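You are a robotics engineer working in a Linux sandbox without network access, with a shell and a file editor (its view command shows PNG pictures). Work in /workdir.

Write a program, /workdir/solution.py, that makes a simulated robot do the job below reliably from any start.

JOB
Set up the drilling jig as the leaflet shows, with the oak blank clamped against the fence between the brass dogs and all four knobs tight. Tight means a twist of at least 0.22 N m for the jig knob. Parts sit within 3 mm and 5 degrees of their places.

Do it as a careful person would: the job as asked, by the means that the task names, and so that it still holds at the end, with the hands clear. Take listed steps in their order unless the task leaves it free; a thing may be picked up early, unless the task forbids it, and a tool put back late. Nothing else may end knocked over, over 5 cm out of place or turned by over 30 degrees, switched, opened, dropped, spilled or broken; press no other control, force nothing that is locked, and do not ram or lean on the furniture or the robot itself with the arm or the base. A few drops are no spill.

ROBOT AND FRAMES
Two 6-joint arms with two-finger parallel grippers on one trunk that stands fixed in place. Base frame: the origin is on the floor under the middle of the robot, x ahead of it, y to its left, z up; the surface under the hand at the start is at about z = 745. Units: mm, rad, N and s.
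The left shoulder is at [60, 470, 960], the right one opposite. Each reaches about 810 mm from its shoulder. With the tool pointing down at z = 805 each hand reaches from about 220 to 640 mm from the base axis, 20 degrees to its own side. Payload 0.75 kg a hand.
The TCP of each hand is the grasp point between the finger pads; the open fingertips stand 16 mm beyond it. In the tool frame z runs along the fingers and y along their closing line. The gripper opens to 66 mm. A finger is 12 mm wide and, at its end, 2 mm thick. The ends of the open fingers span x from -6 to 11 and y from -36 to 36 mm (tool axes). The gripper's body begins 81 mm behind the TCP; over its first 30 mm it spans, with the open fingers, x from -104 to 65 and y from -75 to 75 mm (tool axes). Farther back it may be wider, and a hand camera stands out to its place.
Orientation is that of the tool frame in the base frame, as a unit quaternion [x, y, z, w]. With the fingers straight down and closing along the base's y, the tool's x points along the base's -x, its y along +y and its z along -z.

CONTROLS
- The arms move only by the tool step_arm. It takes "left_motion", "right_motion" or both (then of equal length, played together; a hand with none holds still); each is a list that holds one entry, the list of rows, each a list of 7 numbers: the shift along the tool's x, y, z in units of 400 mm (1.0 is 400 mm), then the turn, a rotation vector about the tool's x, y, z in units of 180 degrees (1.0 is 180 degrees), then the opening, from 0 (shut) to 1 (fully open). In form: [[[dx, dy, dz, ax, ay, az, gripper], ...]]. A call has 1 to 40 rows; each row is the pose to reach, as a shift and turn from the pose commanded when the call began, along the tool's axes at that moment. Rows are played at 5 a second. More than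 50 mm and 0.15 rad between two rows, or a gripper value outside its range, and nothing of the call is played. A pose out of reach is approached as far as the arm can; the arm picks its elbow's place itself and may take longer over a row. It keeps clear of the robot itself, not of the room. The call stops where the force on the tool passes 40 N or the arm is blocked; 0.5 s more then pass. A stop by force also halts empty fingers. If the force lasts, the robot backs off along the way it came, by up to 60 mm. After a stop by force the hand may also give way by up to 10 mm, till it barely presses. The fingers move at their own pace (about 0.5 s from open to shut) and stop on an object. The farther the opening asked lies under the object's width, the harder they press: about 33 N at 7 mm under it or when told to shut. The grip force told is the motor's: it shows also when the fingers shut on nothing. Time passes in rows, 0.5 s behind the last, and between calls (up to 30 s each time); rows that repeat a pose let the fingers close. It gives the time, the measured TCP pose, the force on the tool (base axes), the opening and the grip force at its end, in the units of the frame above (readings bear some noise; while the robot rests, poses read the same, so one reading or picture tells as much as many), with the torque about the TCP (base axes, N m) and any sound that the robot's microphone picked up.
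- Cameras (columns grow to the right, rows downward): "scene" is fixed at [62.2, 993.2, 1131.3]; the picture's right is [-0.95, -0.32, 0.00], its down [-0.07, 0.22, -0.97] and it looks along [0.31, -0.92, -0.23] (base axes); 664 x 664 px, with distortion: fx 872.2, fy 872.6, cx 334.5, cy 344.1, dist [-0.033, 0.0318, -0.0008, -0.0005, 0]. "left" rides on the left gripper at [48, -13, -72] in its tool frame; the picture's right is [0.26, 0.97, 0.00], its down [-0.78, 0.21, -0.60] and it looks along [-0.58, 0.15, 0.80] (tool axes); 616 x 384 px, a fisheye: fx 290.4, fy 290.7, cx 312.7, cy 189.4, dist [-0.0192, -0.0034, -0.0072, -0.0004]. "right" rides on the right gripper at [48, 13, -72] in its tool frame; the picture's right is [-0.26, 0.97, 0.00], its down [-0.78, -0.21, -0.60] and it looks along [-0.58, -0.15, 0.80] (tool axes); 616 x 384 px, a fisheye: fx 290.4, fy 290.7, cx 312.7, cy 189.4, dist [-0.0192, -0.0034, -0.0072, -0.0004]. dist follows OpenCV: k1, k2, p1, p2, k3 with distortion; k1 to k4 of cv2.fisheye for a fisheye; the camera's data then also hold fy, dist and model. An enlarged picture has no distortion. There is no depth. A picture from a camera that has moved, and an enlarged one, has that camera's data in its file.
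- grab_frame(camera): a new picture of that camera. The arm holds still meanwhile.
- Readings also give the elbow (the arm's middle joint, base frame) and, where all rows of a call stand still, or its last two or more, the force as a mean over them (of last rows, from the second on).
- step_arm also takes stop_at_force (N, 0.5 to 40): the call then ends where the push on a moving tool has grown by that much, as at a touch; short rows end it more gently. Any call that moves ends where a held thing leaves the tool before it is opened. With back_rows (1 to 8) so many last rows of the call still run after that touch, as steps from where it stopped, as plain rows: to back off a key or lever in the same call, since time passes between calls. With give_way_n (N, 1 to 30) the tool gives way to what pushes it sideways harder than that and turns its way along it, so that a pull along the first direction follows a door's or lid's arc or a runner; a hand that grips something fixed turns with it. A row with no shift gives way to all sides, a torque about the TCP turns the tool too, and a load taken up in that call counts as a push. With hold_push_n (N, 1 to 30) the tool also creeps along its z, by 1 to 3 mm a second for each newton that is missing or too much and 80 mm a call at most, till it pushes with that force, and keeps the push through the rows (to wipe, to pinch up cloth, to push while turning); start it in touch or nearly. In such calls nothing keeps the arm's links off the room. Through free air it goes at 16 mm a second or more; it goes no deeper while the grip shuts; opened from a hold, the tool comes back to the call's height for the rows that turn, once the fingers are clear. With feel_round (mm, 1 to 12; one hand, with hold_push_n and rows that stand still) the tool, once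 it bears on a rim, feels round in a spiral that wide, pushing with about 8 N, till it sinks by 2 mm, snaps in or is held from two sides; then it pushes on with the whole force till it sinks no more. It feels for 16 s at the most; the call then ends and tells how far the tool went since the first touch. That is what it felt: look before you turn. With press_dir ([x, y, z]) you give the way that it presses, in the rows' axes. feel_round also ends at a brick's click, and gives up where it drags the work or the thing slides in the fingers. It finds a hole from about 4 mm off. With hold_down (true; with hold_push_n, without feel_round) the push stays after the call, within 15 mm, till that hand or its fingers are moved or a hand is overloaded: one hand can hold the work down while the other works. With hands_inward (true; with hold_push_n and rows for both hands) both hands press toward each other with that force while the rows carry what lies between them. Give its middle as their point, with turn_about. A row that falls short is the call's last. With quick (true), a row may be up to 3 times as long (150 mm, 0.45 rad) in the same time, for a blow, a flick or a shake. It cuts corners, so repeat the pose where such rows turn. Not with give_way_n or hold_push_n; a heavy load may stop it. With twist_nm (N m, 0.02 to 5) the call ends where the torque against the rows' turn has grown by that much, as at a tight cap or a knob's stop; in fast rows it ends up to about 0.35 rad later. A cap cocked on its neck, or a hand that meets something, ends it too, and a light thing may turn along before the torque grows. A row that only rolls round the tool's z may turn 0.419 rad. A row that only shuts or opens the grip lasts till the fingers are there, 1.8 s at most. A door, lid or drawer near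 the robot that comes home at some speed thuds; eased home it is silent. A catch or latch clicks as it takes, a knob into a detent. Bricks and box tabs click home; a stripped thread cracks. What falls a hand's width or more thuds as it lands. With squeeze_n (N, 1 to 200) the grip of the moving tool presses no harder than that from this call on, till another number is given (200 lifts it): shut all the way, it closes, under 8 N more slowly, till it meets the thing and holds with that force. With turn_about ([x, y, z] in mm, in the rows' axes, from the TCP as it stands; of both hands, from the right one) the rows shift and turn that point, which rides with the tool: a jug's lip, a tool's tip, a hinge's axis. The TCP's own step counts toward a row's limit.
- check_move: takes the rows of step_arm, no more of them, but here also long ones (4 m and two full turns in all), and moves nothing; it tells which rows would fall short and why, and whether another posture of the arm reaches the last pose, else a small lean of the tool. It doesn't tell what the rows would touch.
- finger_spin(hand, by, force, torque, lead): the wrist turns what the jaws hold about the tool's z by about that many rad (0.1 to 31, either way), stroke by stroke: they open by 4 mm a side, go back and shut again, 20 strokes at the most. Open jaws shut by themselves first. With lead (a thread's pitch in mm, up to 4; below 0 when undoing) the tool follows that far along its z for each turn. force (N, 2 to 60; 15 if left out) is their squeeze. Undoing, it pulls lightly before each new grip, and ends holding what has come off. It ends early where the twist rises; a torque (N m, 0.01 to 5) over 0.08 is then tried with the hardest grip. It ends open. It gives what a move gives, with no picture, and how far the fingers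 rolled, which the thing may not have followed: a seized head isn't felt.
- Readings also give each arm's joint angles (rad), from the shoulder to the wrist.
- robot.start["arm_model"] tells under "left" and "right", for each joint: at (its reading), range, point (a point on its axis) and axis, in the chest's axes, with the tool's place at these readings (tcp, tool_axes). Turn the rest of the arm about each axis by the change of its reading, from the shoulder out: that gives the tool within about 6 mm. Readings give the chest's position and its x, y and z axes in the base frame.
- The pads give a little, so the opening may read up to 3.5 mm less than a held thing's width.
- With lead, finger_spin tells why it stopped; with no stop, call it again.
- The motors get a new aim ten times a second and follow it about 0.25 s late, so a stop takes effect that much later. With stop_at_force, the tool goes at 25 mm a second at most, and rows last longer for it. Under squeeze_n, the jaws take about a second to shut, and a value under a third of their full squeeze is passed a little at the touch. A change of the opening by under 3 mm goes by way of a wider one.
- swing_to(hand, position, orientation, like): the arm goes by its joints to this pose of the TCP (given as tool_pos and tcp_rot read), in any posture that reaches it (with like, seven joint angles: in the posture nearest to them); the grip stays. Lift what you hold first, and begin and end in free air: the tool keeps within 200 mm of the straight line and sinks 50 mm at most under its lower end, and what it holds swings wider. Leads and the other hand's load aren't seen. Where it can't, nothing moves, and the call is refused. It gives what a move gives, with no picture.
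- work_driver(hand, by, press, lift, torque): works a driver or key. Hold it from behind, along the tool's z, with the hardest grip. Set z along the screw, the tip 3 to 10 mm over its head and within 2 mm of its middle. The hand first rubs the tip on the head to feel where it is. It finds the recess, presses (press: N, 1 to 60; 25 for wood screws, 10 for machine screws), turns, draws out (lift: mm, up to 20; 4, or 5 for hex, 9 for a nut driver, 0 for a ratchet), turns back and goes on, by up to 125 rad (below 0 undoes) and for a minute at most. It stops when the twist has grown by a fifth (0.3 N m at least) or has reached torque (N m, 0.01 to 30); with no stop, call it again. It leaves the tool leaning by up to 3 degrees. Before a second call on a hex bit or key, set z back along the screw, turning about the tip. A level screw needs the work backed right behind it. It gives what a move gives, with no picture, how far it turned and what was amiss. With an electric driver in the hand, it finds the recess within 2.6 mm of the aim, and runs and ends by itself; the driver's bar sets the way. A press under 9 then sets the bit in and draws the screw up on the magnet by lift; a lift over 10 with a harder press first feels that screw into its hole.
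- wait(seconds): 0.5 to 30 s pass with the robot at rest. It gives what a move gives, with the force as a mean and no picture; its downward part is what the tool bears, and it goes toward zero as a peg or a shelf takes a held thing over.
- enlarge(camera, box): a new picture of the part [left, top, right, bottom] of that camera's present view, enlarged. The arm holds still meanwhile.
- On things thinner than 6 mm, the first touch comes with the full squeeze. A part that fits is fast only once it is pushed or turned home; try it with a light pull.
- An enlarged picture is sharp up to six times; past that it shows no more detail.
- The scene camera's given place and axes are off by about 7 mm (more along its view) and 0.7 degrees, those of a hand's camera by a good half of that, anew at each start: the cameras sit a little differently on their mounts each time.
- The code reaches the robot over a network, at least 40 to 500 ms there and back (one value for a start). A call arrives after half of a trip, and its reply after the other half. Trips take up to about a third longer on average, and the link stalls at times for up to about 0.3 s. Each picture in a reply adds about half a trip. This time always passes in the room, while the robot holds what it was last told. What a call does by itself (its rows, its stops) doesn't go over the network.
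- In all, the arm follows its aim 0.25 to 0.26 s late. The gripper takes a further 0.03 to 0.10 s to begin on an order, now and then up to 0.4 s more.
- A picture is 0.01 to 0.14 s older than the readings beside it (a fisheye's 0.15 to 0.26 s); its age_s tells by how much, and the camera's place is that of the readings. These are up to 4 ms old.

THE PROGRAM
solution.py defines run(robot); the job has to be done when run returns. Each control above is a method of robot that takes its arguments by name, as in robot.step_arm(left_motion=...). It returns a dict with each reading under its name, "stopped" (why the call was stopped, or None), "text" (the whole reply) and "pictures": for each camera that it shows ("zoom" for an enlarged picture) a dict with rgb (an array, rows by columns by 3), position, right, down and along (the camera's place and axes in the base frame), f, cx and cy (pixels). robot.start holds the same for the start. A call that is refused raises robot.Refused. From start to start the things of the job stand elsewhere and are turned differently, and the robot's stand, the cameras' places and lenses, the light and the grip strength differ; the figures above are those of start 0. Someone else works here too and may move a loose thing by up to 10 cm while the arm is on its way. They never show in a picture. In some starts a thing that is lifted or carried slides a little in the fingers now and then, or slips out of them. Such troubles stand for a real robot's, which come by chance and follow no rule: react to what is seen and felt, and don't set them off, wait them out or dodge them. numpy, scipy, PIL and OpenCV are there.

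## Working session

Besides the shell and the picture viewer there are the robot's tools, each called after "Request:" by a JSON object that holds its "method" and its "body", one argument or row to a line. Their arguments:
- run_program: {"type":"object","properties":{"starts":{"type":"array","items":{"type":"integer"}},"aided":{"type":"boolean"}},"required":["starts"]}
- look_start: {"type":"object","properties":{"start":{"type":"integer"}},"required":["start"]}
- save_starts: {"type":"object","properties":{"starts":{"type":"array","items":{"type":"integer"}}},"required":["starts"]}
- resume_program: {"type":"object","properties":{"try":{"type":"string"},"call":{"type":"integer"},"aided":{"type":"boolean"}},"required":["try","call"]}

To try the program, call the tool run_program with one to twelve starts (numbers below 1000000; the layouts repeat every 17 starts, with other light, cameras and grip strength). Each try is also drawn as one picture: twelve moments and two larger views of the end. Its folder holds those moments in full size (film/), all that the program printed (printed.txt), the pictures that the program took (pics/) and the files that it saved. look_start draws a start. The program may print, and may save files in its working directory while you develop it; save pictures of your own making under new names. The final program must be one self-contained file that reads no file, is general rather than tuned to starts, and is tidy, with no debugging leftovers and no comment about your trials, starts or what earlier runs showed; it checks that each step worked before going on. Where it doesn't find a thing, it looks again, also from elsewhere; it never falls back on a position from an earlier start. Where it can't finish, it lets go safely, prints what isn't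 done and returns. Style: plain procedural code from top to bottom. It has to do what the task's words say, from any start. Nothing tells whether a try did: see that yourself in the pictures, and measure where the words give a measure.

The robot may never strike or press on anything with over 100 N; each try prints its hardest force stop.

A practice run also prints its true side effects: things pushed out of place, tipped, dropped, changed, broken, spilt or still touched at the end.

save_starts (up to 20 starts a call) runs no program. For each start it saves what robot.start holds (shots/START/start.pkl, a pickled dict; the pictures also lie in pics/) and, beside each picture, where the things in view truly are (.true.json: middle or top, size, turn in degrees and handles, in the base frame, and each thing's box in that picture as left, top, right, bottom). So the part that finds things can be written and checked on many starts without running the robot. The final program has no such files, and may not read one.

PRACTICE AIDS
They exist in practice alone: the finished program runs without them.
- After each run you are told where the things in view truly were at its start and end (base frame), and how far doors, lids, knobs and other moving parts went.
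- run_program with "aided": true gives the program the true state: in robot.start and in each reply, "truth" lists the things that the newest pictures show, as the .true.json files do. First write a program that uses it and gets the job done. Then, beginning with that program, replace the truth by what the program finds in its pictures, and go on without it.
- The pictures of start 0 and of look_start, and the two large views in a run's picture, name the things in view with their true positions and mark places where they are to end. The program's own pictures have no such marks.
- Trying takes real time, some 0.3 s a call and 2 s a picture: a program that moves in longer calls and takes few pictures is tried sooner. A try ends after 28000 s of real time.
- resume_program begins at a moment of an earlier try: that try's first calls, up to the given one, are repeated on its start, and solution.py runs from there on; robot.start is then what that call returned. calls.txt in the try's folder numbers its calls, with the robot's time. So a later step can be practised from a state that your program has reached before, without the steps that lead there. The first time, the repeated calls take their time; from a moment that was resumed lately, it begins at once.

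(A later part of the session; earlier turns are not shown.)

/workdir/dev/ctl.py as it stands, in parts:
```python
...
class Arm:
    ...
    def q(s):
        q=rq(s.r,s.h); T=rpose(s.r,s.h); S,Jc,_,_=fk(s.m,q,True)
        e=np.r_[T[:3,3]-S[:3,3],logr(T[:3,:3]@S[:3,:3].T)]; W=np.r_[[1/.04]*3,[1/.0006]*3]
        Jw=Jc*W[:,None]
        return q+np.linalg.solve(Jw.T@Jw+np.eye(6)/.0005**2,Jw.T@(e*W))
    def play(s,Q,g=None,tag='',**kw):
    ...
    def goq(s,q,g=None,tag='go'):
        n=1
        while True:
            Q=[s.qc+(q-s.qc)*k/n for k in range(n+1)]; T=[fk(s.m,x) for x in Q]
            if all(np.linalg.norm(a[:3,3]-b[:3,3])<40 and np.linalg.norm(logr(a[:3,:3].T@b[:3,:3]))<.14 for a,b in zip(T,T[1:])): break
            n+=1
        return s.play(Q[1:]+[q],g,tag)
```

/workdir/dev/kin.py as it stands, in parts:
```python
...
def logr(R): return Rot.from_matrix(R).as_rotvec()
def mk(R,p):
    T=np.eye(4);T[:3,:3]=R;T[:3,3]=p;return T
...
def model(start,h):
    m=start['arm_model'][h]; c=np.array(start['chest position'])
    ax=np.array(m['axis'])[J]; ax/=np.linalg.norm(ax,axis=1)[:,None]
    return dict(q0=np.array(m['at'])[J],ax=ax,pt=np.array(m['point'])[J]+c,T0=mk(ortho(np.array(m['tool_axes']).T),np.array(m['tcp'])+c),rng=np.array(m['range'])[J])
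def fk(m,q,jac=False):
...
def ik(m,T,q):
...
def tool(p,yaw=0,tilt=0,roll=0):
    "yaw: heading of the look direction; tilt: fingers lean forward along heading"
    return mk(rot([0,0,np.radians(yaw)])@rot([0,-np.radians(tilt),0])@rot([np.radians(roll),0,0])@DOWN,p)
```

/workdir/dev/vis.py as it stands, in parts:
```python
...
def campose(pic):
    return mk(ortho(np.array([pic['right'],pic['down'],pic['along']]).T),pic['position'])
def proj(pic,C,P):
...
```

```bash
cd /workdir/dev; python3 -c "import matplotlib; print(matplotlib.__version__)"; cat > t5.py <<'EOF'
import pickle
from vis import *
from PIL import Image
np.set_printoptions(suppress=True,linewidth=200,precision=1)
rows=[]
for st in (0,1,2):
    s,log,q0=pickle.load(open(f'../runs/005_start{st}/log.pkl','rb'))
    m=model(s,'right'); print(np.round(q0,2).tolist())
    L=[e for e in log if e['tag']=='ramp']
    im=np.full((260,300*6,3),255,np.uint8)
    for j in range(6):
        cv2.line(im,(300*j,130),(300*j+300,130),(200,200,200)); cv2.line(im,(300*j,0),(300*j,260),(0,0,0))
        for k in(-20,-10,10,20): cv2.line(im,(300*j,130+4*k),(300*j+300,130+4*k),(230,230,230))
        pts=np.array([(300*j+150+(e['qc'][j]-q0[j])*3400,130-(e['qc'][j]-e['q'][j])*4000) for e in L]).astype(np.int32)
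        cv2.polylines(im,[pts],False,(200,0,0)); 
        for p in pts: cv2.circle(im,tuple(map(int,p)),2,(0,0,200),-1)
    rows.append(im)
    E=[];Tq=[]
    for e in log:
        T,Jc,_,_=fk(m,e['q'],True); Jc=Jc.copy(); Jc[:3]/=1000
        Tq.append(Jc.T@np.r_[e['r']['right_ft_force'],e['r']['right_torque']]); E.append(e['qc']-e['q'])
    E=np.array(E);Tq=np.array(Tq)
    for j in range(6):
        p=np.polyfit(E[:,j],Tq[:,j],1); print(' j',j,'k %.1f  zero at %.1f mrad  rms %.3f'%(p[0],-p[1]/p[0]*1000,np.std(Tq[:,j]-np.polyval(p,E[:,j]))))
    if st==1:
      for a,e in zip(log,log[1:]):
        if e['tag'] in('wait','rand'): print(e['tag'],(e['qc']-a['qc'])*1000,(e['qc']-e['q'])*1000)
Image.fromarray(np.vstack(rows)).save('../v/a.png')
EOF
python3 t5.py
```

```text
[0.41, 0.11, 2.0, 0.0, 1.04, 0.41]
 j 0 k -21.9  zero at 1.1 mrad  rms 0.162
 j 1 k -44.8  zero at 2.0 mrad  rms 0.393
 j 2 k -72.6  zero at -4.3 mrad  rms 0.455
 j 3 k -18.9  zero at -13.4 mrad  rms 0.120
 j 4 k 14.9  zero at 11.9 mrad  rms 0.343
 j 5 k -7.4  zero at 7.3 mrad  rms 0.044
[0.7, 0.61, 1.21, -0.02, 1.15, 0.09]
 j 0 k -22.6  zero at 0.4 mrad  rms 0.300
 j 1 k -56.2  zero at -7.3 mrad  rms 0.502
 j 2 k -65.8  zero at 7.0 mrad  rms 0.822
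 j 3 k -19.6  zero at -4.4 mrad  rms 0.133
 j 4 k -51.0  zero at -5.6 mrad  rms 0.581
 j 5 k -9.2  zero at 1.0 mrad  rms 0.042
wait [0. 0. 0. 0. 0. 0.] [ 6.6  1.4 14.4 -4.4 -6.   3.4]
wait [0. 0. 0. 0. 0. 0.] [ 6.4  1.4 13.8 -4.4 -5.7  3.3]
wait [0. 0. 0. 0. 0. 0.] [ 6.1  1.2 12.9 -4.1 -5.4  3.2]
wait [0. 0. 0. 0. 0. 0.] [ 5.7  1.  11.7 -3.8 -5.7  3.7]
wait [0. 0. 0. 0. 0. 0.] [ 5.5  0.7 11.2 -3.8 -5.7  3.7]
rand [ 11.2 -40.2 -72.3 -75.7  35.9  49.8] [  4.2 -24.1  -2.7  -5.5  -4.5   4. ]
rand [  -4.2   64.4   70.4  128.6    0.4 -127.4] [ -0.4   0.4  14.2  -3.1 -10.5  -8.8]
rand [  35.1  -97.4   26.  -106.3    6.6   75.4] [  3.7 -24.6  10.2  -7.   -4.2   4.2]
rand [-78.1  54.5 -98.2  -7.2 -27.   14.8] [-1.5 -1.   1.2 -7.1 -8.3  4.9]
rand [ 44.2  -5.5 135.6 119.9   2.1   0.5] [  2.6 -11.2  16.7   0.5 -10.7   2.4]
rand [  10.2    0.7 -120.7  -36.3  -22.4  -47.6] [  9.   -7.9   5.7  -4.8 -10.9  -4.7]
rand [-28.4  70.1 111.9 -50.9   6.5   1.6] [-8.3 -3.9 24.  -6.7 -8.8 -0.2]
rand [ 15.2 -77.2 -75.9  74.5 -48.2  42.2] [  5.8 -26.9   1.4  -2.4  -8.1   6.1]
rand [-71.4  69.3  55.4 -91.1  90.9 -79. ] [-7.3  2.8 11.2 -9.7 -5.1 -4.2]
rand [ 35.3 -95.5 -47.1  78.  -90.4  -0.9] [  6.9 -26.1  -2.2  -5.5 -11.    0.7]
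rand [  9.6   6.8 -50.3 -30.2   9.5  86.8] [  7.2 -18.3 -11.1  -3.8   0.9   5.7]
rand [-28.7 104.1  38.4 -66.5  46.3  35.7] [ -3.2   1.7  20.5  -8.  -12.1  10.9]
rand [33.7  1.7 18.9 44.8 -1.2  9.5] [ -0.5  -1.   18.3  -3.1 -10.1   1.5]
rand [ 71.2 -69.2  36.1  10.1 -12.7 -29.3] [  0.5 -29.2  19.3  -1.8 -12.9  -6.1]
rand [-74.8  38.4  -6.5  60.8 -58.   -7.9] [ -1.7  -4.4   9.9   1.1 -12.4  -9.8]
rand [ 71.8  32.7 -97.5  -9.6 121.3  31.9] [-2.8 -4.   2.8 -4.3 -5.2  3.4]
[0.7, 0.88, 0.83, -0.0, 0.82, 0.01]
 j 0 k -26.6  zero at -0.2 mrad  rms 0.397
 j 1 k -47.3  zero at -2.4 mrad  rms 0.764
 j 2 k -17.6  zero at -5.2 mrad  rms 1.242
 j 3 k -7.9  zero at -8.1 mrad  rms 0.114
 j 4 k -59.8  zero at -3.2 mrad  rms 0.850
 j 5 k -5.6  zero at -1.3 mrad  rms 0.045Traceback (most recent call last):
  File "<string>", line 1, in <module>
    import matplotlib; print(matplotlib.__version__)
    ^^^^^^^^^^^^^^^^^
ModuleNotFoundError: No module named 'matplotlib'
```

View /workdir/v/a.png

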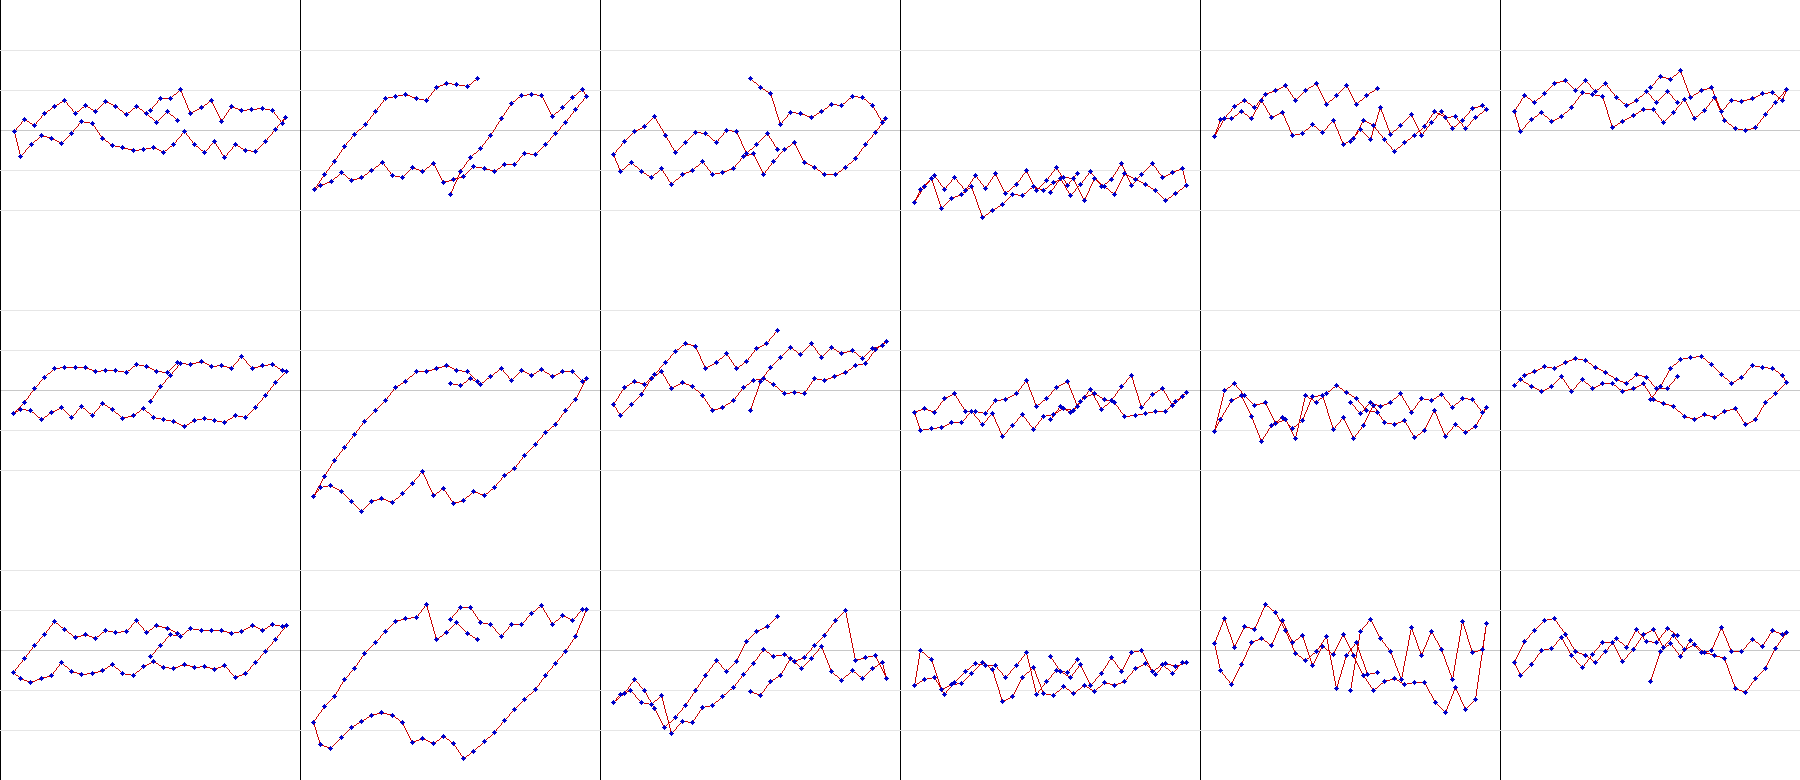

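```bash
cd /workdir; cat > solution.py <<'EOF'
import sys; sys.path.insert(0,'/workdir/dev')
import numpy as np, pickle, time, os
from ctl import *
np.set_printoptions(suppress=True,linewidth=200,precision=1)
def run(robot):
    A=Arm(robot,'right'); rng=np.random.default_rng(0)
    st=int(os.getcwd().split('start')[-1]); f=open('out.txt','w')
    T=[tool([380,-330,900],0,0),tool([480,-120,900],35,10),tool([580,-30,900],40,35)][st%3]
    q0=ik(A.m,T,A.qc); A.goq(q0)
    def err(T=T):
        S=fk(A.m,A.q()); return np.r_[S[:3,3]-T[:3,3],np.degrees(logr(S[:3,:3]@T[:3,:3].T))]
    base=np.array([7,[12,17,19][st%3],-9,5,5,5])*1e-3
    for hold,amp,n in [(1,2,8),(1,3,12),(2,1.6,6)]:
        bias=np.zeros(6)
        for k in range(5):
            A.goq(q0+rng.choice([-1,1],6)*.03); A.play([q0+bias])
            Q=[]
            for i in range(n): Q+=[q0+bias+base*amp*(1-.75*i/n)*(-1)**i]*hold
            A.play(Q+[q0+bias],quick=True)
            print('dith',hold,amp,n,err(),(A.q()-q0)*1000,file=f)
            bias+=(q0-A.q())*(1 if k==0 else .5)
    d=abs(base)*.8
    for k in range(6):
        A.goq(q0+rng.choice([-1,1],6)*.03); A.play([q0+bias]); o=[]
        for it in range(5):
            e=q0-A.q(); u=A.qc-A.q()-bias; s=np.sign(e)
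            un=np.where(abs(e)<.0006,u*.5,s*np.maximum(s*u,d))
            A.play([q0+bias+un]); o.append(err()[:3])
        print('iter',*o,file=f)
    for k in range(3):
        Tu=mk(np.eye(3),[0,0,30])@T; qu=ik(A.m,Tu,q0); A.goq(qu); o=[]
        for z in (24,18,12,6,0):
            Tz=mk(np.eye(3),[0,0,z])@T; qz=ik(A.m,Tz,q0); qa=ik(A.m,mk(np.eye(3),[0,0,z+6])@T,q0)
            if k==0: A.play([(qa+qz)/2+bias+np.sign(qz-qa)*d*(abs(qz-qa)>.001),qz+bias+np.sign(qz-qa)*d*(abs(qz-qa)>.001)])
            else: A.play([qa+(qz-qa)*min(1,(i+1)/4)+bias+base*[0,1.3,2][k]*(-1)**i*(1 if i<4 else .7 if i<6 else .4) for i in range(8)]+[qz+bias],quick=True)
            o.append(err(Tz)[:3])
        print('desc',k,*o,file=f)
EOF
```

```text
(no output)
```

Request:
{"method": "run_program", "body": {
  "starts": [0,1,2]
}}

```text
start 0: the program ran to its end; ended at 156 s after 106 calls; force stops 0; side effects: none; picture: runs/006_start0/film.png
truly, at the start (base frame, mm): drilling jig plate middle [470.0, -170.0, 796.0], turned -90.0 degrees; square insert middle [450.0, 50.0, 765.0], turned -90.0 degrees; cherry fence middle [320.0, -170.0, 774.0], turned -90.0 degrees; oak blank middle [535.0, -450.0, 765.0], turned -90.0 degrees; brass dog middle [535.0, 40.0, 776.0], turned -90.0 degrees; blue heel post middle [388.0, 193.0, 778.0], turned 73.0 degrees; red clamp arm middle [410.0, -458.0, 763.0], turned 90.0 degrees; brass dog middle [535.0, 100.0, 776.0], turned -90.0 degrees; blue heel post middle [528.0, 165.0, 778.0], turned 71.0 degrees; red clamp arm middle [367.0, -590.0, 752.0], turned -90.0 degrees; wide washer middle [358.0, 40.0, 765.0], turned -90.0 degrees; wide washer middle [358.0, -380.0, 765.0], turned -90.0 degrees; wide washer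 middle [302.0, 40.0, 765.0], turned -90.0 degrees; wide washer middle [302.0, -380.0, 765.0], turned -90.0 degrees; jig knob middle [315.0, 110.0, 767.0], turned -90.0 degrees; jig knob middle [315.0, -450.0, 767.0], turned -90.0 degrees
truly, at the end (base frame, mm): drilling jig plate middle [470.0, -170.0, 796.0], turned -90.0 degrees; square insert middle [450.0, 50.0, 765.0], turned -90.0 degrees; cherry fence middle [320.0, -170.0, 774.0], turned -90.0 degrees; oak blank middle [535.0, -450.0, 765.0], turned -90.0 degrees; brass dog middle [535.0, 40.0, 776.0], turned -90.0 degrees; blue heel post middle [388.0, 193.0, 778.0], turned 73.0 degrees; red clamp arm middle [410.0, -458.0, 763.0], turned 90.0 degrees; brass dog middle [535.0, 100.0, 776.0], turned -90.0 degrees; blue heel post middle [528.0, 165.0, 778.0], turned 71.0 degrees; red clamp arm middle [367.0, -590.0, 752.0], turned -90.0 degrees; wide washer middle [358.0, 40.0, 765.0], turned -90.0 degrees; wide washer middle [358.0, -380.0, 765.0], turned -90.0 degrees; wide washer middle [302.0, 40.0, 765.0], turned -90.0 degrees; wide washer middle [302.0, -380.0, 765.0], turned -90.0 degrees; jig knob middle [315.0, 110.0, 767.0], turned -90.0 degrees; jig knob middle [315.0, -450.0, 767.0], turned -90.0 degrees

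start 1: the program ran to its end; ended at 151 s after 106 calls; force stops 0; side effects: none; picture: runs/006_start1/film.png
truly, at the start (base frame, mm): drilling jig plate middle [520.0, -220.0, 796.0], turned -90.0 degrees; square insert middle [500.0, 0.0, 765.0], turned -90.0 degrees; cherry fence middle [370.0, -220.0, 774.0], turned -90.0 degrees; oak blank middle [600.0, -509.0, 765.0], turned -72.0 degrees; brass dog middle [600.0, -26.0, 776.0], turned -128.0 degrees; blue heel post middle [571.0, 168.0, 778.0], turned -19.0 degrees; red clamp arm middle [510.0, -480.0, 763.0], turned 0.0 degrees; brass dog middle [581.0, 37.0, 776.0], turned -123.0 degrees; blue heel post middle [606.0, 121.0, 778.0], turned -33.0 degrees; red clamp arm middle [454.0, -480.0, 763.0], turned 0.0 degrees; wide washer middle [408.0, -10.0, 765.0], turned -90.0 degrees; wide washer middle [408.0, -430.0, 765.0], turned -90.0 degrees; wide washer middle [352.0, -10.0, 765.0], turned -90.0 degrees; wide washer middle [352.0, -430.0, 765.0], turned -90.0 degrees; jig knob middle [376.0, 59.0, 767.0], turned -86.0 degrees; jig knob middle [365.0, -500.0, 767.0], turned -90.0 degrees
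truly, at the end (base frame, mm): drilling jig plate middle [520.0, -220.0, 796.0], turned -90.0 degrees; square insert middle [500.0, 0.0, 765.0], turned -90.0 degrees; cherry fence middle [370.0, -220.0, 774.0], turned -90.0 degrees; oak blank middle [600.0, -509.0, 765.0], turned -72.0 degrees; brass dog middle [600.0, -26.0, 776.0], turned -128.0 degrees; blue heel post middle [571.0, 168.0, 778.0], turned -19.0 degrees; red clamp arm middle [510.0, -480.0, 763.0], turned 0.0 degrees; brass dog middle [581.0, 37.0, 776.0], turned -123.0 degrees; blue heel post middle [606.0, 121.0, 778.0], turned -33.0 degrees; red clamp arm middle [454.0, -480.0, 763.0], turned 0.0 degrees; wide washer middle [408.0, -10.0, 765.0], turned -90.0 degrees; wide washer middle [408.0, -430.0, 765.0], turned -90.0 degrees; wide washer middle [352.0, -10.0, 765.0], turned -90.0 degrees; wide washer middle [352.0, -430.0, 765.0], turned -90.0 degrees; jig knob middle [376.0, 59.0, 767.0], turned -86.0 degrees; jig knob middle [365.0, -500.0, 767.0], turned -90.0 degrees

start 2: the program crashed; ended at 14 s after 9 calls; force stops 0; side effects: none; picture: runs/006_start2/film.png
truly, at the start (base frame, mm): drilling jig plate middle [470.0, -120.0, 796.0], turned -90.0 degrees; square insert middle [463.0, 84.0, 765.0], turned -178.0 degrees; cherry fence middle [320.0, -120.0, 774.0], turned -90.0 degrees; oak blank middle [535.0, -400.0, 765.0], turned -90.0 degrees; brass dog middle [535.0, 73.0, 776.0], turned 150.0 degrees; blue heel post middle [575.0, 135.0, 778.0], turned 145.0 degrees; red clamp arm middle [460.0, -380.0, 763.0], turned 0.0 degrees; brass dog middle [515.0, 161.0, 776.0], turned -80.0 degrees; blue heel post middle [353.0, 303.0, 767.0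], turned -13.0 degrees; red clamp arm middle [404.0, -380.0, 763.0], turned 0.0 degrees; wide washer middle [358.0, 90.0, 765.0], turned -90.0 degrees; wide washer middle [358.0, -330.0, 765.0], turned -90.0 degrees; wide washer middle [302.0, 90.0, 765.0], turned -90.0 degrees; wide washer middle [302.0, -330.0, 765.0], turned -90.0 degrees; jig knob middle [315.0, 160.0, 767.0], turned -90.0 degrees; jig knob middle [307.0, -382.0, 767.0], turned -39.0 degrees
truly, at the end (base frame, mm): drilling jig plate middle [470.0, -120.0, 796.0], turned -90.0 degrees; square insert middle [463.0, 84.0, 765.0], turned -178.0 degrees; cherry fence middle [320.0, -120.0, 774.0], turned -90.0 degrees; oak blank middle [535.0, -400.0, 765.0], turned -90.0 degrees; brass dog middle [535.0, 73.0, 776.0], turned 150.0 degrees; blue heel post middle [575.0, 135.0, 778.0], turned 145.0 degrees; red clamp arm middle [460.0, -380.0, 763.0], turned 0.0 degrees; brass dog middle [515.0, 161.0, 776.0], turned -80.0 degrees; blue heel post middle [353.0, 303.0, 767.0], turned -13.0 degrees; red clamp arm middle [404.0, -380.0, 763.0], turned 0.0 degrees; wide washer middle [358.0, 90.0, 765.0], turned -90.0 degrees; wide washer middle [358.0, -330.0, 765.0], turned -90.0 degrees; wide washer middle [302.0, 90.0, 765.0], turned -90.0 degrees; wide washer middle [302.0, -330.0, 765.0], turned -90.0 degrees; jig knob middle [315.0, 160.0, 767.0], turned -90.0 degrees; jig knob middle [307.0, -382.0, 767.0], turned -39.0 degrees
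Traceback (most recent call last):
  File "solution.py", line 16, in run
    A.goq(q0+rng.choice([-1,1],6)*.03); A.play([q0+bias])
                                        ~~~~~~^^^^^^^^^^^
  File "/workdir/dev/ctl.py", line 19, in play
    s.r=s.robot.step_arm(**{s.h+'_motion':[rows]},**kw); s.qc=np.array(Q[a:a+40][-1]); s.g=float(G[a:a+40][-1])
        ~~~~~~~~~~~~~~~~^^^^^^^^^^^^^^^^^^^^^^^^^^^^^^^
Refused: row 1 steps farther than a row can; nothing moved
```

```bash
cd /workdir; cat runs/006_start*/out.txt
```

```text
dith 1 2 8 [-1.3  2.4 -1.4  0.6  0.1  0.3] [  1.9   0.9   4.4  12.   -6.9 -10.4]
dith 1 2 8 [-0.1 -0.1  0.4  0.1  0.  -0.5] [-1.3 -1.  -0.1  2.2  1.1  5.6]
dith 1 2 8 [ 1.  -0.3  0.8  0.1  0.2 -0.2] [-3.6  2.6 -6.5  3.4  6.6 -1.4]
dith 1 2 8 [-0.8 -0.3 -1.2  0.  -0.  -0.1] [ 0.2 -0.7  5.7 -0.2 -5.5  2.4]
dith 1 2 8 [-1.1 -1.1 -0.9 -0.2  0.2 -0. ] [-1.1  0.4  3.  -0.9  1.6  0.1]
dith 1 3 12 [-0.7  1.5 -1.2  0.5  0.2 -0. ] [-0.9  1.8  2.2 11.6 -4.2 -6.6]
dith 1 3 12 [-0.7  0.9  2.8  0.2 -0.2 -0. ] [ 1.9 -8.1  0.2  2.6  3.3  0.6]
dith 1 3 12 [-2.   0.3 -0.8 -0.1  0.2  0.1] [ 3.1 -1.1  4.8 -0.   0.3  0.8]
dith 1 3 12 [-0.1  0.6 -0.5 -0.   0.1 -0.2] [ 1.6  2.1 -0.8  0.1 -0.1  5.6]
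dith 1 3 12 [ 1.3 -1.1  0.3 -0.   0.2 -0. ] [-4.8  3.6 -6.   1.   5.5 -4.8]
dith 2 1.6 6 [-1.9  2.7 -1.1  0.6  0.1  0.2] [ 3.6 -0.9  5.5 11.5 -6.2 -5.2]
dith 2 1.6 6 [ 0.2 -0.5 -0.3  0.1  0.4 -0.2] [-4.1  3.9 -4.   5.   5.7 -3.1]
dith 2 1.6 6 [ 0.  -0.5  1.4  0.2 -0.1 -0.1] [-2.2 -4.7  1.   1.7  0.4 -1.2]
dith 2 1.6 6 [-1.   0.1 -0.1 -0.1 -0.  -0.1] [ 2.3 -2.2  3.4 -1.9 -0.9  4.3]
dith 2 1.6 6 [ 1.6  0.4  0.6  0.  -0.2  0. ] [-0.5  1.9 -4.7 -0.6 -0.5 -0.9]
iter [ 0.3 -0.3  0.9] [-0.4  0.3 -0.8] [ 1.7  0.  -0.3] [-0.3 -1.4 -0.5] [-0.7  0.  -0.6]
iter [-2.6 -0.4 -1.2] [-1.3 -0.2 -1.5] [ 0.2 -1.  -0.3] [0.7 0.6 1.1] [-1.1 -0.2 -1.6]
iter [-0.3 -0.  -0.3] [-0.1  0.4 -0.4] [0.5 0.1 0.1] [-0.2 -0.9 -0.6] [ 0.1 -0.3 -1.3]
iter [ 1.4 -0.3 -1.5] [ 0.3 -1.  -1.3] [-0.3  0.3 -0.3] [-0.6  0.3  0.3] [ 1.3 -1.3 -0.7]
iter [0.8 0.6 0.9] [0.7 0.  0.2] [-1.  -2.8 -0.5] [0.5 0.8 0.5] [ 1.3 -1.4  0.7]
iter [ 0.8  0.9 -0.2] [-0.  -0.6  0.2] [-0.1  0.6  0.5] [ 1.6 -0.9 -0.9] [-0.5 -1.2 -0.8]
desc 0 [-0.3  0.9 -0.8] [0.6 1.6 0.9] [-0.1  1.2 -0.5] [ 0.   1.1 -1.4] [ 0.1  1.  -1.2]
desc 1 [ 0.3 -0.7  0.7] [ 0.8 -0.2  1. ] [0.7 0.7 1.4] [ 0.8 -1.   1.7] [0.5 0.1 2.7]
desc 2 [ 0.6 -2.5  0.9] [-1.4 -2.1 -0.2] [-0.1 -2.  -0.3] [-0.5 -0.9  1.4] [-0.4 -0.8  0.9]
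dith 1 2 8 [-1.   1.  -6.3 -0.3  0.5  0.3] [ 1.5 12.9 -2.4  3.3 -0.4 -4. ]
dith 1 2 8 [ 0.1 -0.7  1.  -0.1  0.1 -0.1] [-1.  -0.2 -3.4 -0.1  6.5  0.7]
dith 1 2 8 [-0.3  1.2  0.6  0.1 -0.1 -0. ] [ 2.2  0.4 -2.5 -0.6  0.6  3.3]
dith 1 2 8 [-1.4 -1.  -0.6 -0.2  0.3  0.1] [ 0.4 -1.4  3.9 -0.3  3.8 -0.6]
dith 1 2 8 [ 0.3  0.1  0.3  0.1  0.1 -0.3] [-0.7  1.3 -3.4  1.4  2.7  3.7]
dith 1 3 12 [-0.9 -0.6 -3.7 -0.3  0.5  0. ] [-0.3  7.  -0.8  1.6  4.4 -1.5]
dith 1 3 12 [-0.1  1.3 -1.4  0.1 -0.   0. ] [ 1.6  3.2 -0.5  0.8 -4.2  0.9]
dith 1 3 12 [ 1.2  0.9  2.3  0.1 -0.2  0.1] [ 0.   0.8 -8.9 -0.6  4.3 -1.4]
dith 1 3 12 [ 0.6 -0.6  0.7  0.1 -0.1  0.1] [-1.9 -2.1  1.7  1.1 -2.3 -3.6]
dith 1 3 12 [-0.3  0.4 -0.9  0.1  0.  -0.1] [ 0.4  0.1  3.1  1.4 -4.4  1.1]
dith 2 1.6 6 [-2.2  0.3 -4.7 -0.3  0.9  0. ] [ 0.8  9.5 -2.4  6.7  7.8 -1.8]
dith 2 1.6 6 [ 2.5  0.5  0.6  0.2 -0.3 -0.1] [-2.4  3.6 -7.6  0.3 -2.1 -0.9]
dith 2 1.6 6 [ 1.  -0.9  0.3 -0.1 -0.3 -0.1] [-0.8 -1.2  1.3 -4.9 -2.5  2.3]
dith 2 1.6 6 [-1.4  0.  -3.  -0.2  0.   0.3] [ 2.4  0.7  8.8 -2.2 -7.  -1.9]
dith 2 1.6 6 [-1.3  0.3  0.9 -0.1  0.2  0. ] [ 1.6 -0.9 -2.   1.   7.   0.9]
iter [0.2 1.5 1.5] [-1.   1.  -0.4] [ 0.4 -0.6 -1.2] [-0.1 -0.7 -1.2] [-1.1  0.3  2.2]
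iter [-0.2 -1.7  1.2] [-0.1  0.3 -1.2] [0.5 2.1 2. ] [ 0.3 -1.1  1.3] [ 1.5 -0.9  1.2]
iter [ 0.7 -1.6  1.4] [-0.2  1.   0.4] [0.7 0.6 0.3] [-0.8 -0.2 -0.1] [0.5 0.4 0.9]
iter [0.8 0.6 2.1] [ 0.4 -0.4 -1.3] [-0.2  0.6 -1.5] [-0.6 -0.5 -0.3] [0.1 0.2 0.5]
iter [0.1 1.3 2.2] [-0.1 -0.7  1. ] [ 0.9 -0.2  0.3] [-0.4 -0.2  0.3] [ 0.2  0.4 -0.3]
iter [0.2 0.7 1.8] [0.7 1.  1.4] [ 0.5 -0.   1.1] [-1.   0.8 -0.7] [ 0.  -0.3  0.2]
desc 0 [-0.6 -0.2 -7.4] [ 0.2  0.2 -4.5] [ 0.1  0.1 -2.1] [0.3 0.5 0.6] [0.2 0.5 1.2]
desc 1 [ 2.   1.6 -1.8] [1.1 0.9 0.4] [0.8 0.2 1.4] [ 0.2 -0.5  0.3] [ 0.7 -0.6  3.2]
desc 2 [ 0.2  0.2 -0.7] [0.1 0.6 3.6] [-0.4 -0.6  0.5] [-1.   0.1  1. ] [-1.4 -0.3 -0.2]
dith 1 2 8 [-3.3  0.  -7.8 -0.5  1.1  0.2] [ 1.3  9.2  1.   8.5 10.4 -3.1]
dith 1 2 8 [ 2.9  0.2  2.6  0.4 -0.6 -0. ] [-2.4  0.8 -5.4 -0.5 -8.  -1.9]
```

```bash
cd /workdir; cat > solution.py <<'EOF'
import sys; sys.path.insert(0,'/workdir/dev')
import numpy as np, pickle, time, os
from ctl import *
from vis import *
def run(robot):
    s=robot.start; sc=s['pictures']['scene']; C=campose(sc); out={}
    def zoom(name,p,w=110):
        u,v=proj(sc,C,np.array(p,float)); u=np.clip(u,w/2,664-w/2); v=np.clip(v,w/2,664-w/2)
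        out[name]=robot.enlarge(camera='scene',box=[int(u-w/2),int(v-w/2),int(u+w/2),int(v+w/2)])['pictures']['zoom']
    zoom('knob',[325,120,770]); zoom('post',[530,110,780]); zoom('stud',[500,-80,810]); zoom('washer',[350,40,770])
    A=Arm(robot,'left'); B=Arm(robot,'right')
    B.goq(ik(B.m,tool([400,-480,900],0,0),B.qc))
    for yaw,g in((-70,1),(-160,1),(-160,0),(-160,.3)):
        A.goq(ik(A.m,tool([330,300,880],yaw,0),A.qc),g); A.play([A.qc]*3)
        zoom(f'f{yaw}_{g}',[330,300,920],150)
        out[f'h{yaw}_{g}']=robot.grab_frame(camera='left')['pictures']['left']; out[f'r{yaw}_{g}']=A.r
    A.goq(ik(A.m,tool([330,75,835],0,0),A.qc),1)
    out['top1']=robot.enlarge(camera='left',box=[170,0,470,300])['pictures']['zoom']
    A.goq(ik(A.m,tool([460,130,840],-10,5),A.qc),1)
    out['top2']=robot.enlarge(camera='left',box=[170,0,470,300])['pictures']['zoom']
    B.goq(ik(B.m,tool([400,-480,830],70,0),B.qc))
    out['top3']=robot.enlarge(camera='right',box=[170,0,470,300])['pictures']['zoom']
    pickle.dump(out,open('log.pkl','wb'))
EOF
```

```text
(no output)
```

Request:
{"method": "run_program", "body": {
  "starts": [0]
}}

```text
start 0: the program ran to its end; ended at 33 s after 27 calls; force stops 0; side effects: none; picture: runs/007_start0/film.png
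truly, at the start (base frame, mm): drilling jig plate middle [470.0, -170.0, 796.0], turned -90.0 degrees; square insert middle [450.0, 50.0, 765.0], turned -90.0 degrees; cherry fence middle [320.0, -170.0, 774.0], turned -90.0 degrees; oak blank middle [535.0, -450.0, 765.0], turned -90.0 degrees; brass dog middle [535.0, 40.0, 776.0], turned -90.0 degrees; blue heel post middle [388.0, 193.0, 778.0], turned 73.0 degrees; red clamp arm middle [410.0, -458.0, 763.0], turned 90.0 degrees; brass dog middle [535.0, 100.0, 776.0], turned -90.0 degrees; blue heel post middle [528.0, 165.0, 778.0], turned 71.0 degrees; red clamp arm middle [367.0, -590.0, 752.0], turned -90.0 degrees; wide washer middle [358.0, 40.0, 765.0], turned -90.0 degrees; wide washer middle [358.0, -380.0, 765.0], turned -90.0 degrees; wide washer middle [302.0, 40.0, 765.0], turned -90.0 degrees; wide washer middle [302.0, -380.0, 765.0], turned -90.0 degrees; jig knob middle [315.0, 110.0, 767.0], turned -90.0 degrees; jig knob middle [315.0, -450.0, 767.0], turned -90.0 degrees
truly, at the end (base frame, mm): drilling jig plate middle [470.0, -170.0, 796.0], turned -90.0 degrees; square insert middle [450.0, 50.0, 765.0], turned -90.0 degrees; cherry fence middle [320.0, -170.0, 774.0], turned -90.0 degrees; oak blank middle [535.0, -450.0, 765.0], turned -90.0 degrees; brass dog middle [535.0, 40.0, 776.0], turned -90.0 degrees; blue heel post middle [388.0, 193.0, 778.0], turned 73.0 degrees; red clamp arm middle [410.0, -458.0, 763.0], turned 90.0 degrees; brass dog middle [535.0, 100.0, 776.0], turned -90.0 degrees; blue heel post middle [528.0, 165.0, 778.0], turned 71.0 degrees; red clamp arm middle [367.0, -590.0, 752.0], turned -90.0 degrees; wide washer middle [358.0, 40.0, 765.0],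 turned -90.0 degrees; wide washer middle [358.0, -380.0, 765.0], turned -90.0 degrees; wide washer middle [302.0, 40.0, 765.0], turned -90.0 degrees; wide washer middle [302.0, -380.0, 765.0], turned -90.0 degrees; jig knob middle [315.0, 110.0, 767.0], turned -90.0 degrees; jig knob middle [315.0, -450.0, 767.0], turned -90.0 degrees
```

```bash
cd /workdir; python3 - <<'EOF'
import pickle, numpy as np, cv2
from PIL import Image
o=pickle.load(open('runs/007_start0/log.pkl','rb'))
R=lambda k:cv2.resize(o[k]['rgb'],(664,664))
Image.fromarray(np.vstack([np.hstack([R('knob'),R('post'),R('stud')]),np.hstack([R('top1'),R('top2'),R('top3')])])).save('v/a.png')
G=lambda a:(255*(a/255.)**.55).astype(np.uint8)
H=lambda k:cv2.resize(o[k]['rgb'],(664,414))
Image.fromarray(G(np.vstack([np.hstack([R('f-70_1'),R('f-160_1'),R('f-160_0')]),np.hstack([H('h-160_1'),H('h-160_0.3'),H('h-160_0')])]))).save('v/b.png')
print([ (k,o[k]['left_gripper_width']) for k in o if k[0]=='r'])
EOF
```

```text
[('r-70_1', 66.0), ('r-160_1', 66.0), ('r-160_0', 0.0), ('r-160_0.3', 19.8)]
```

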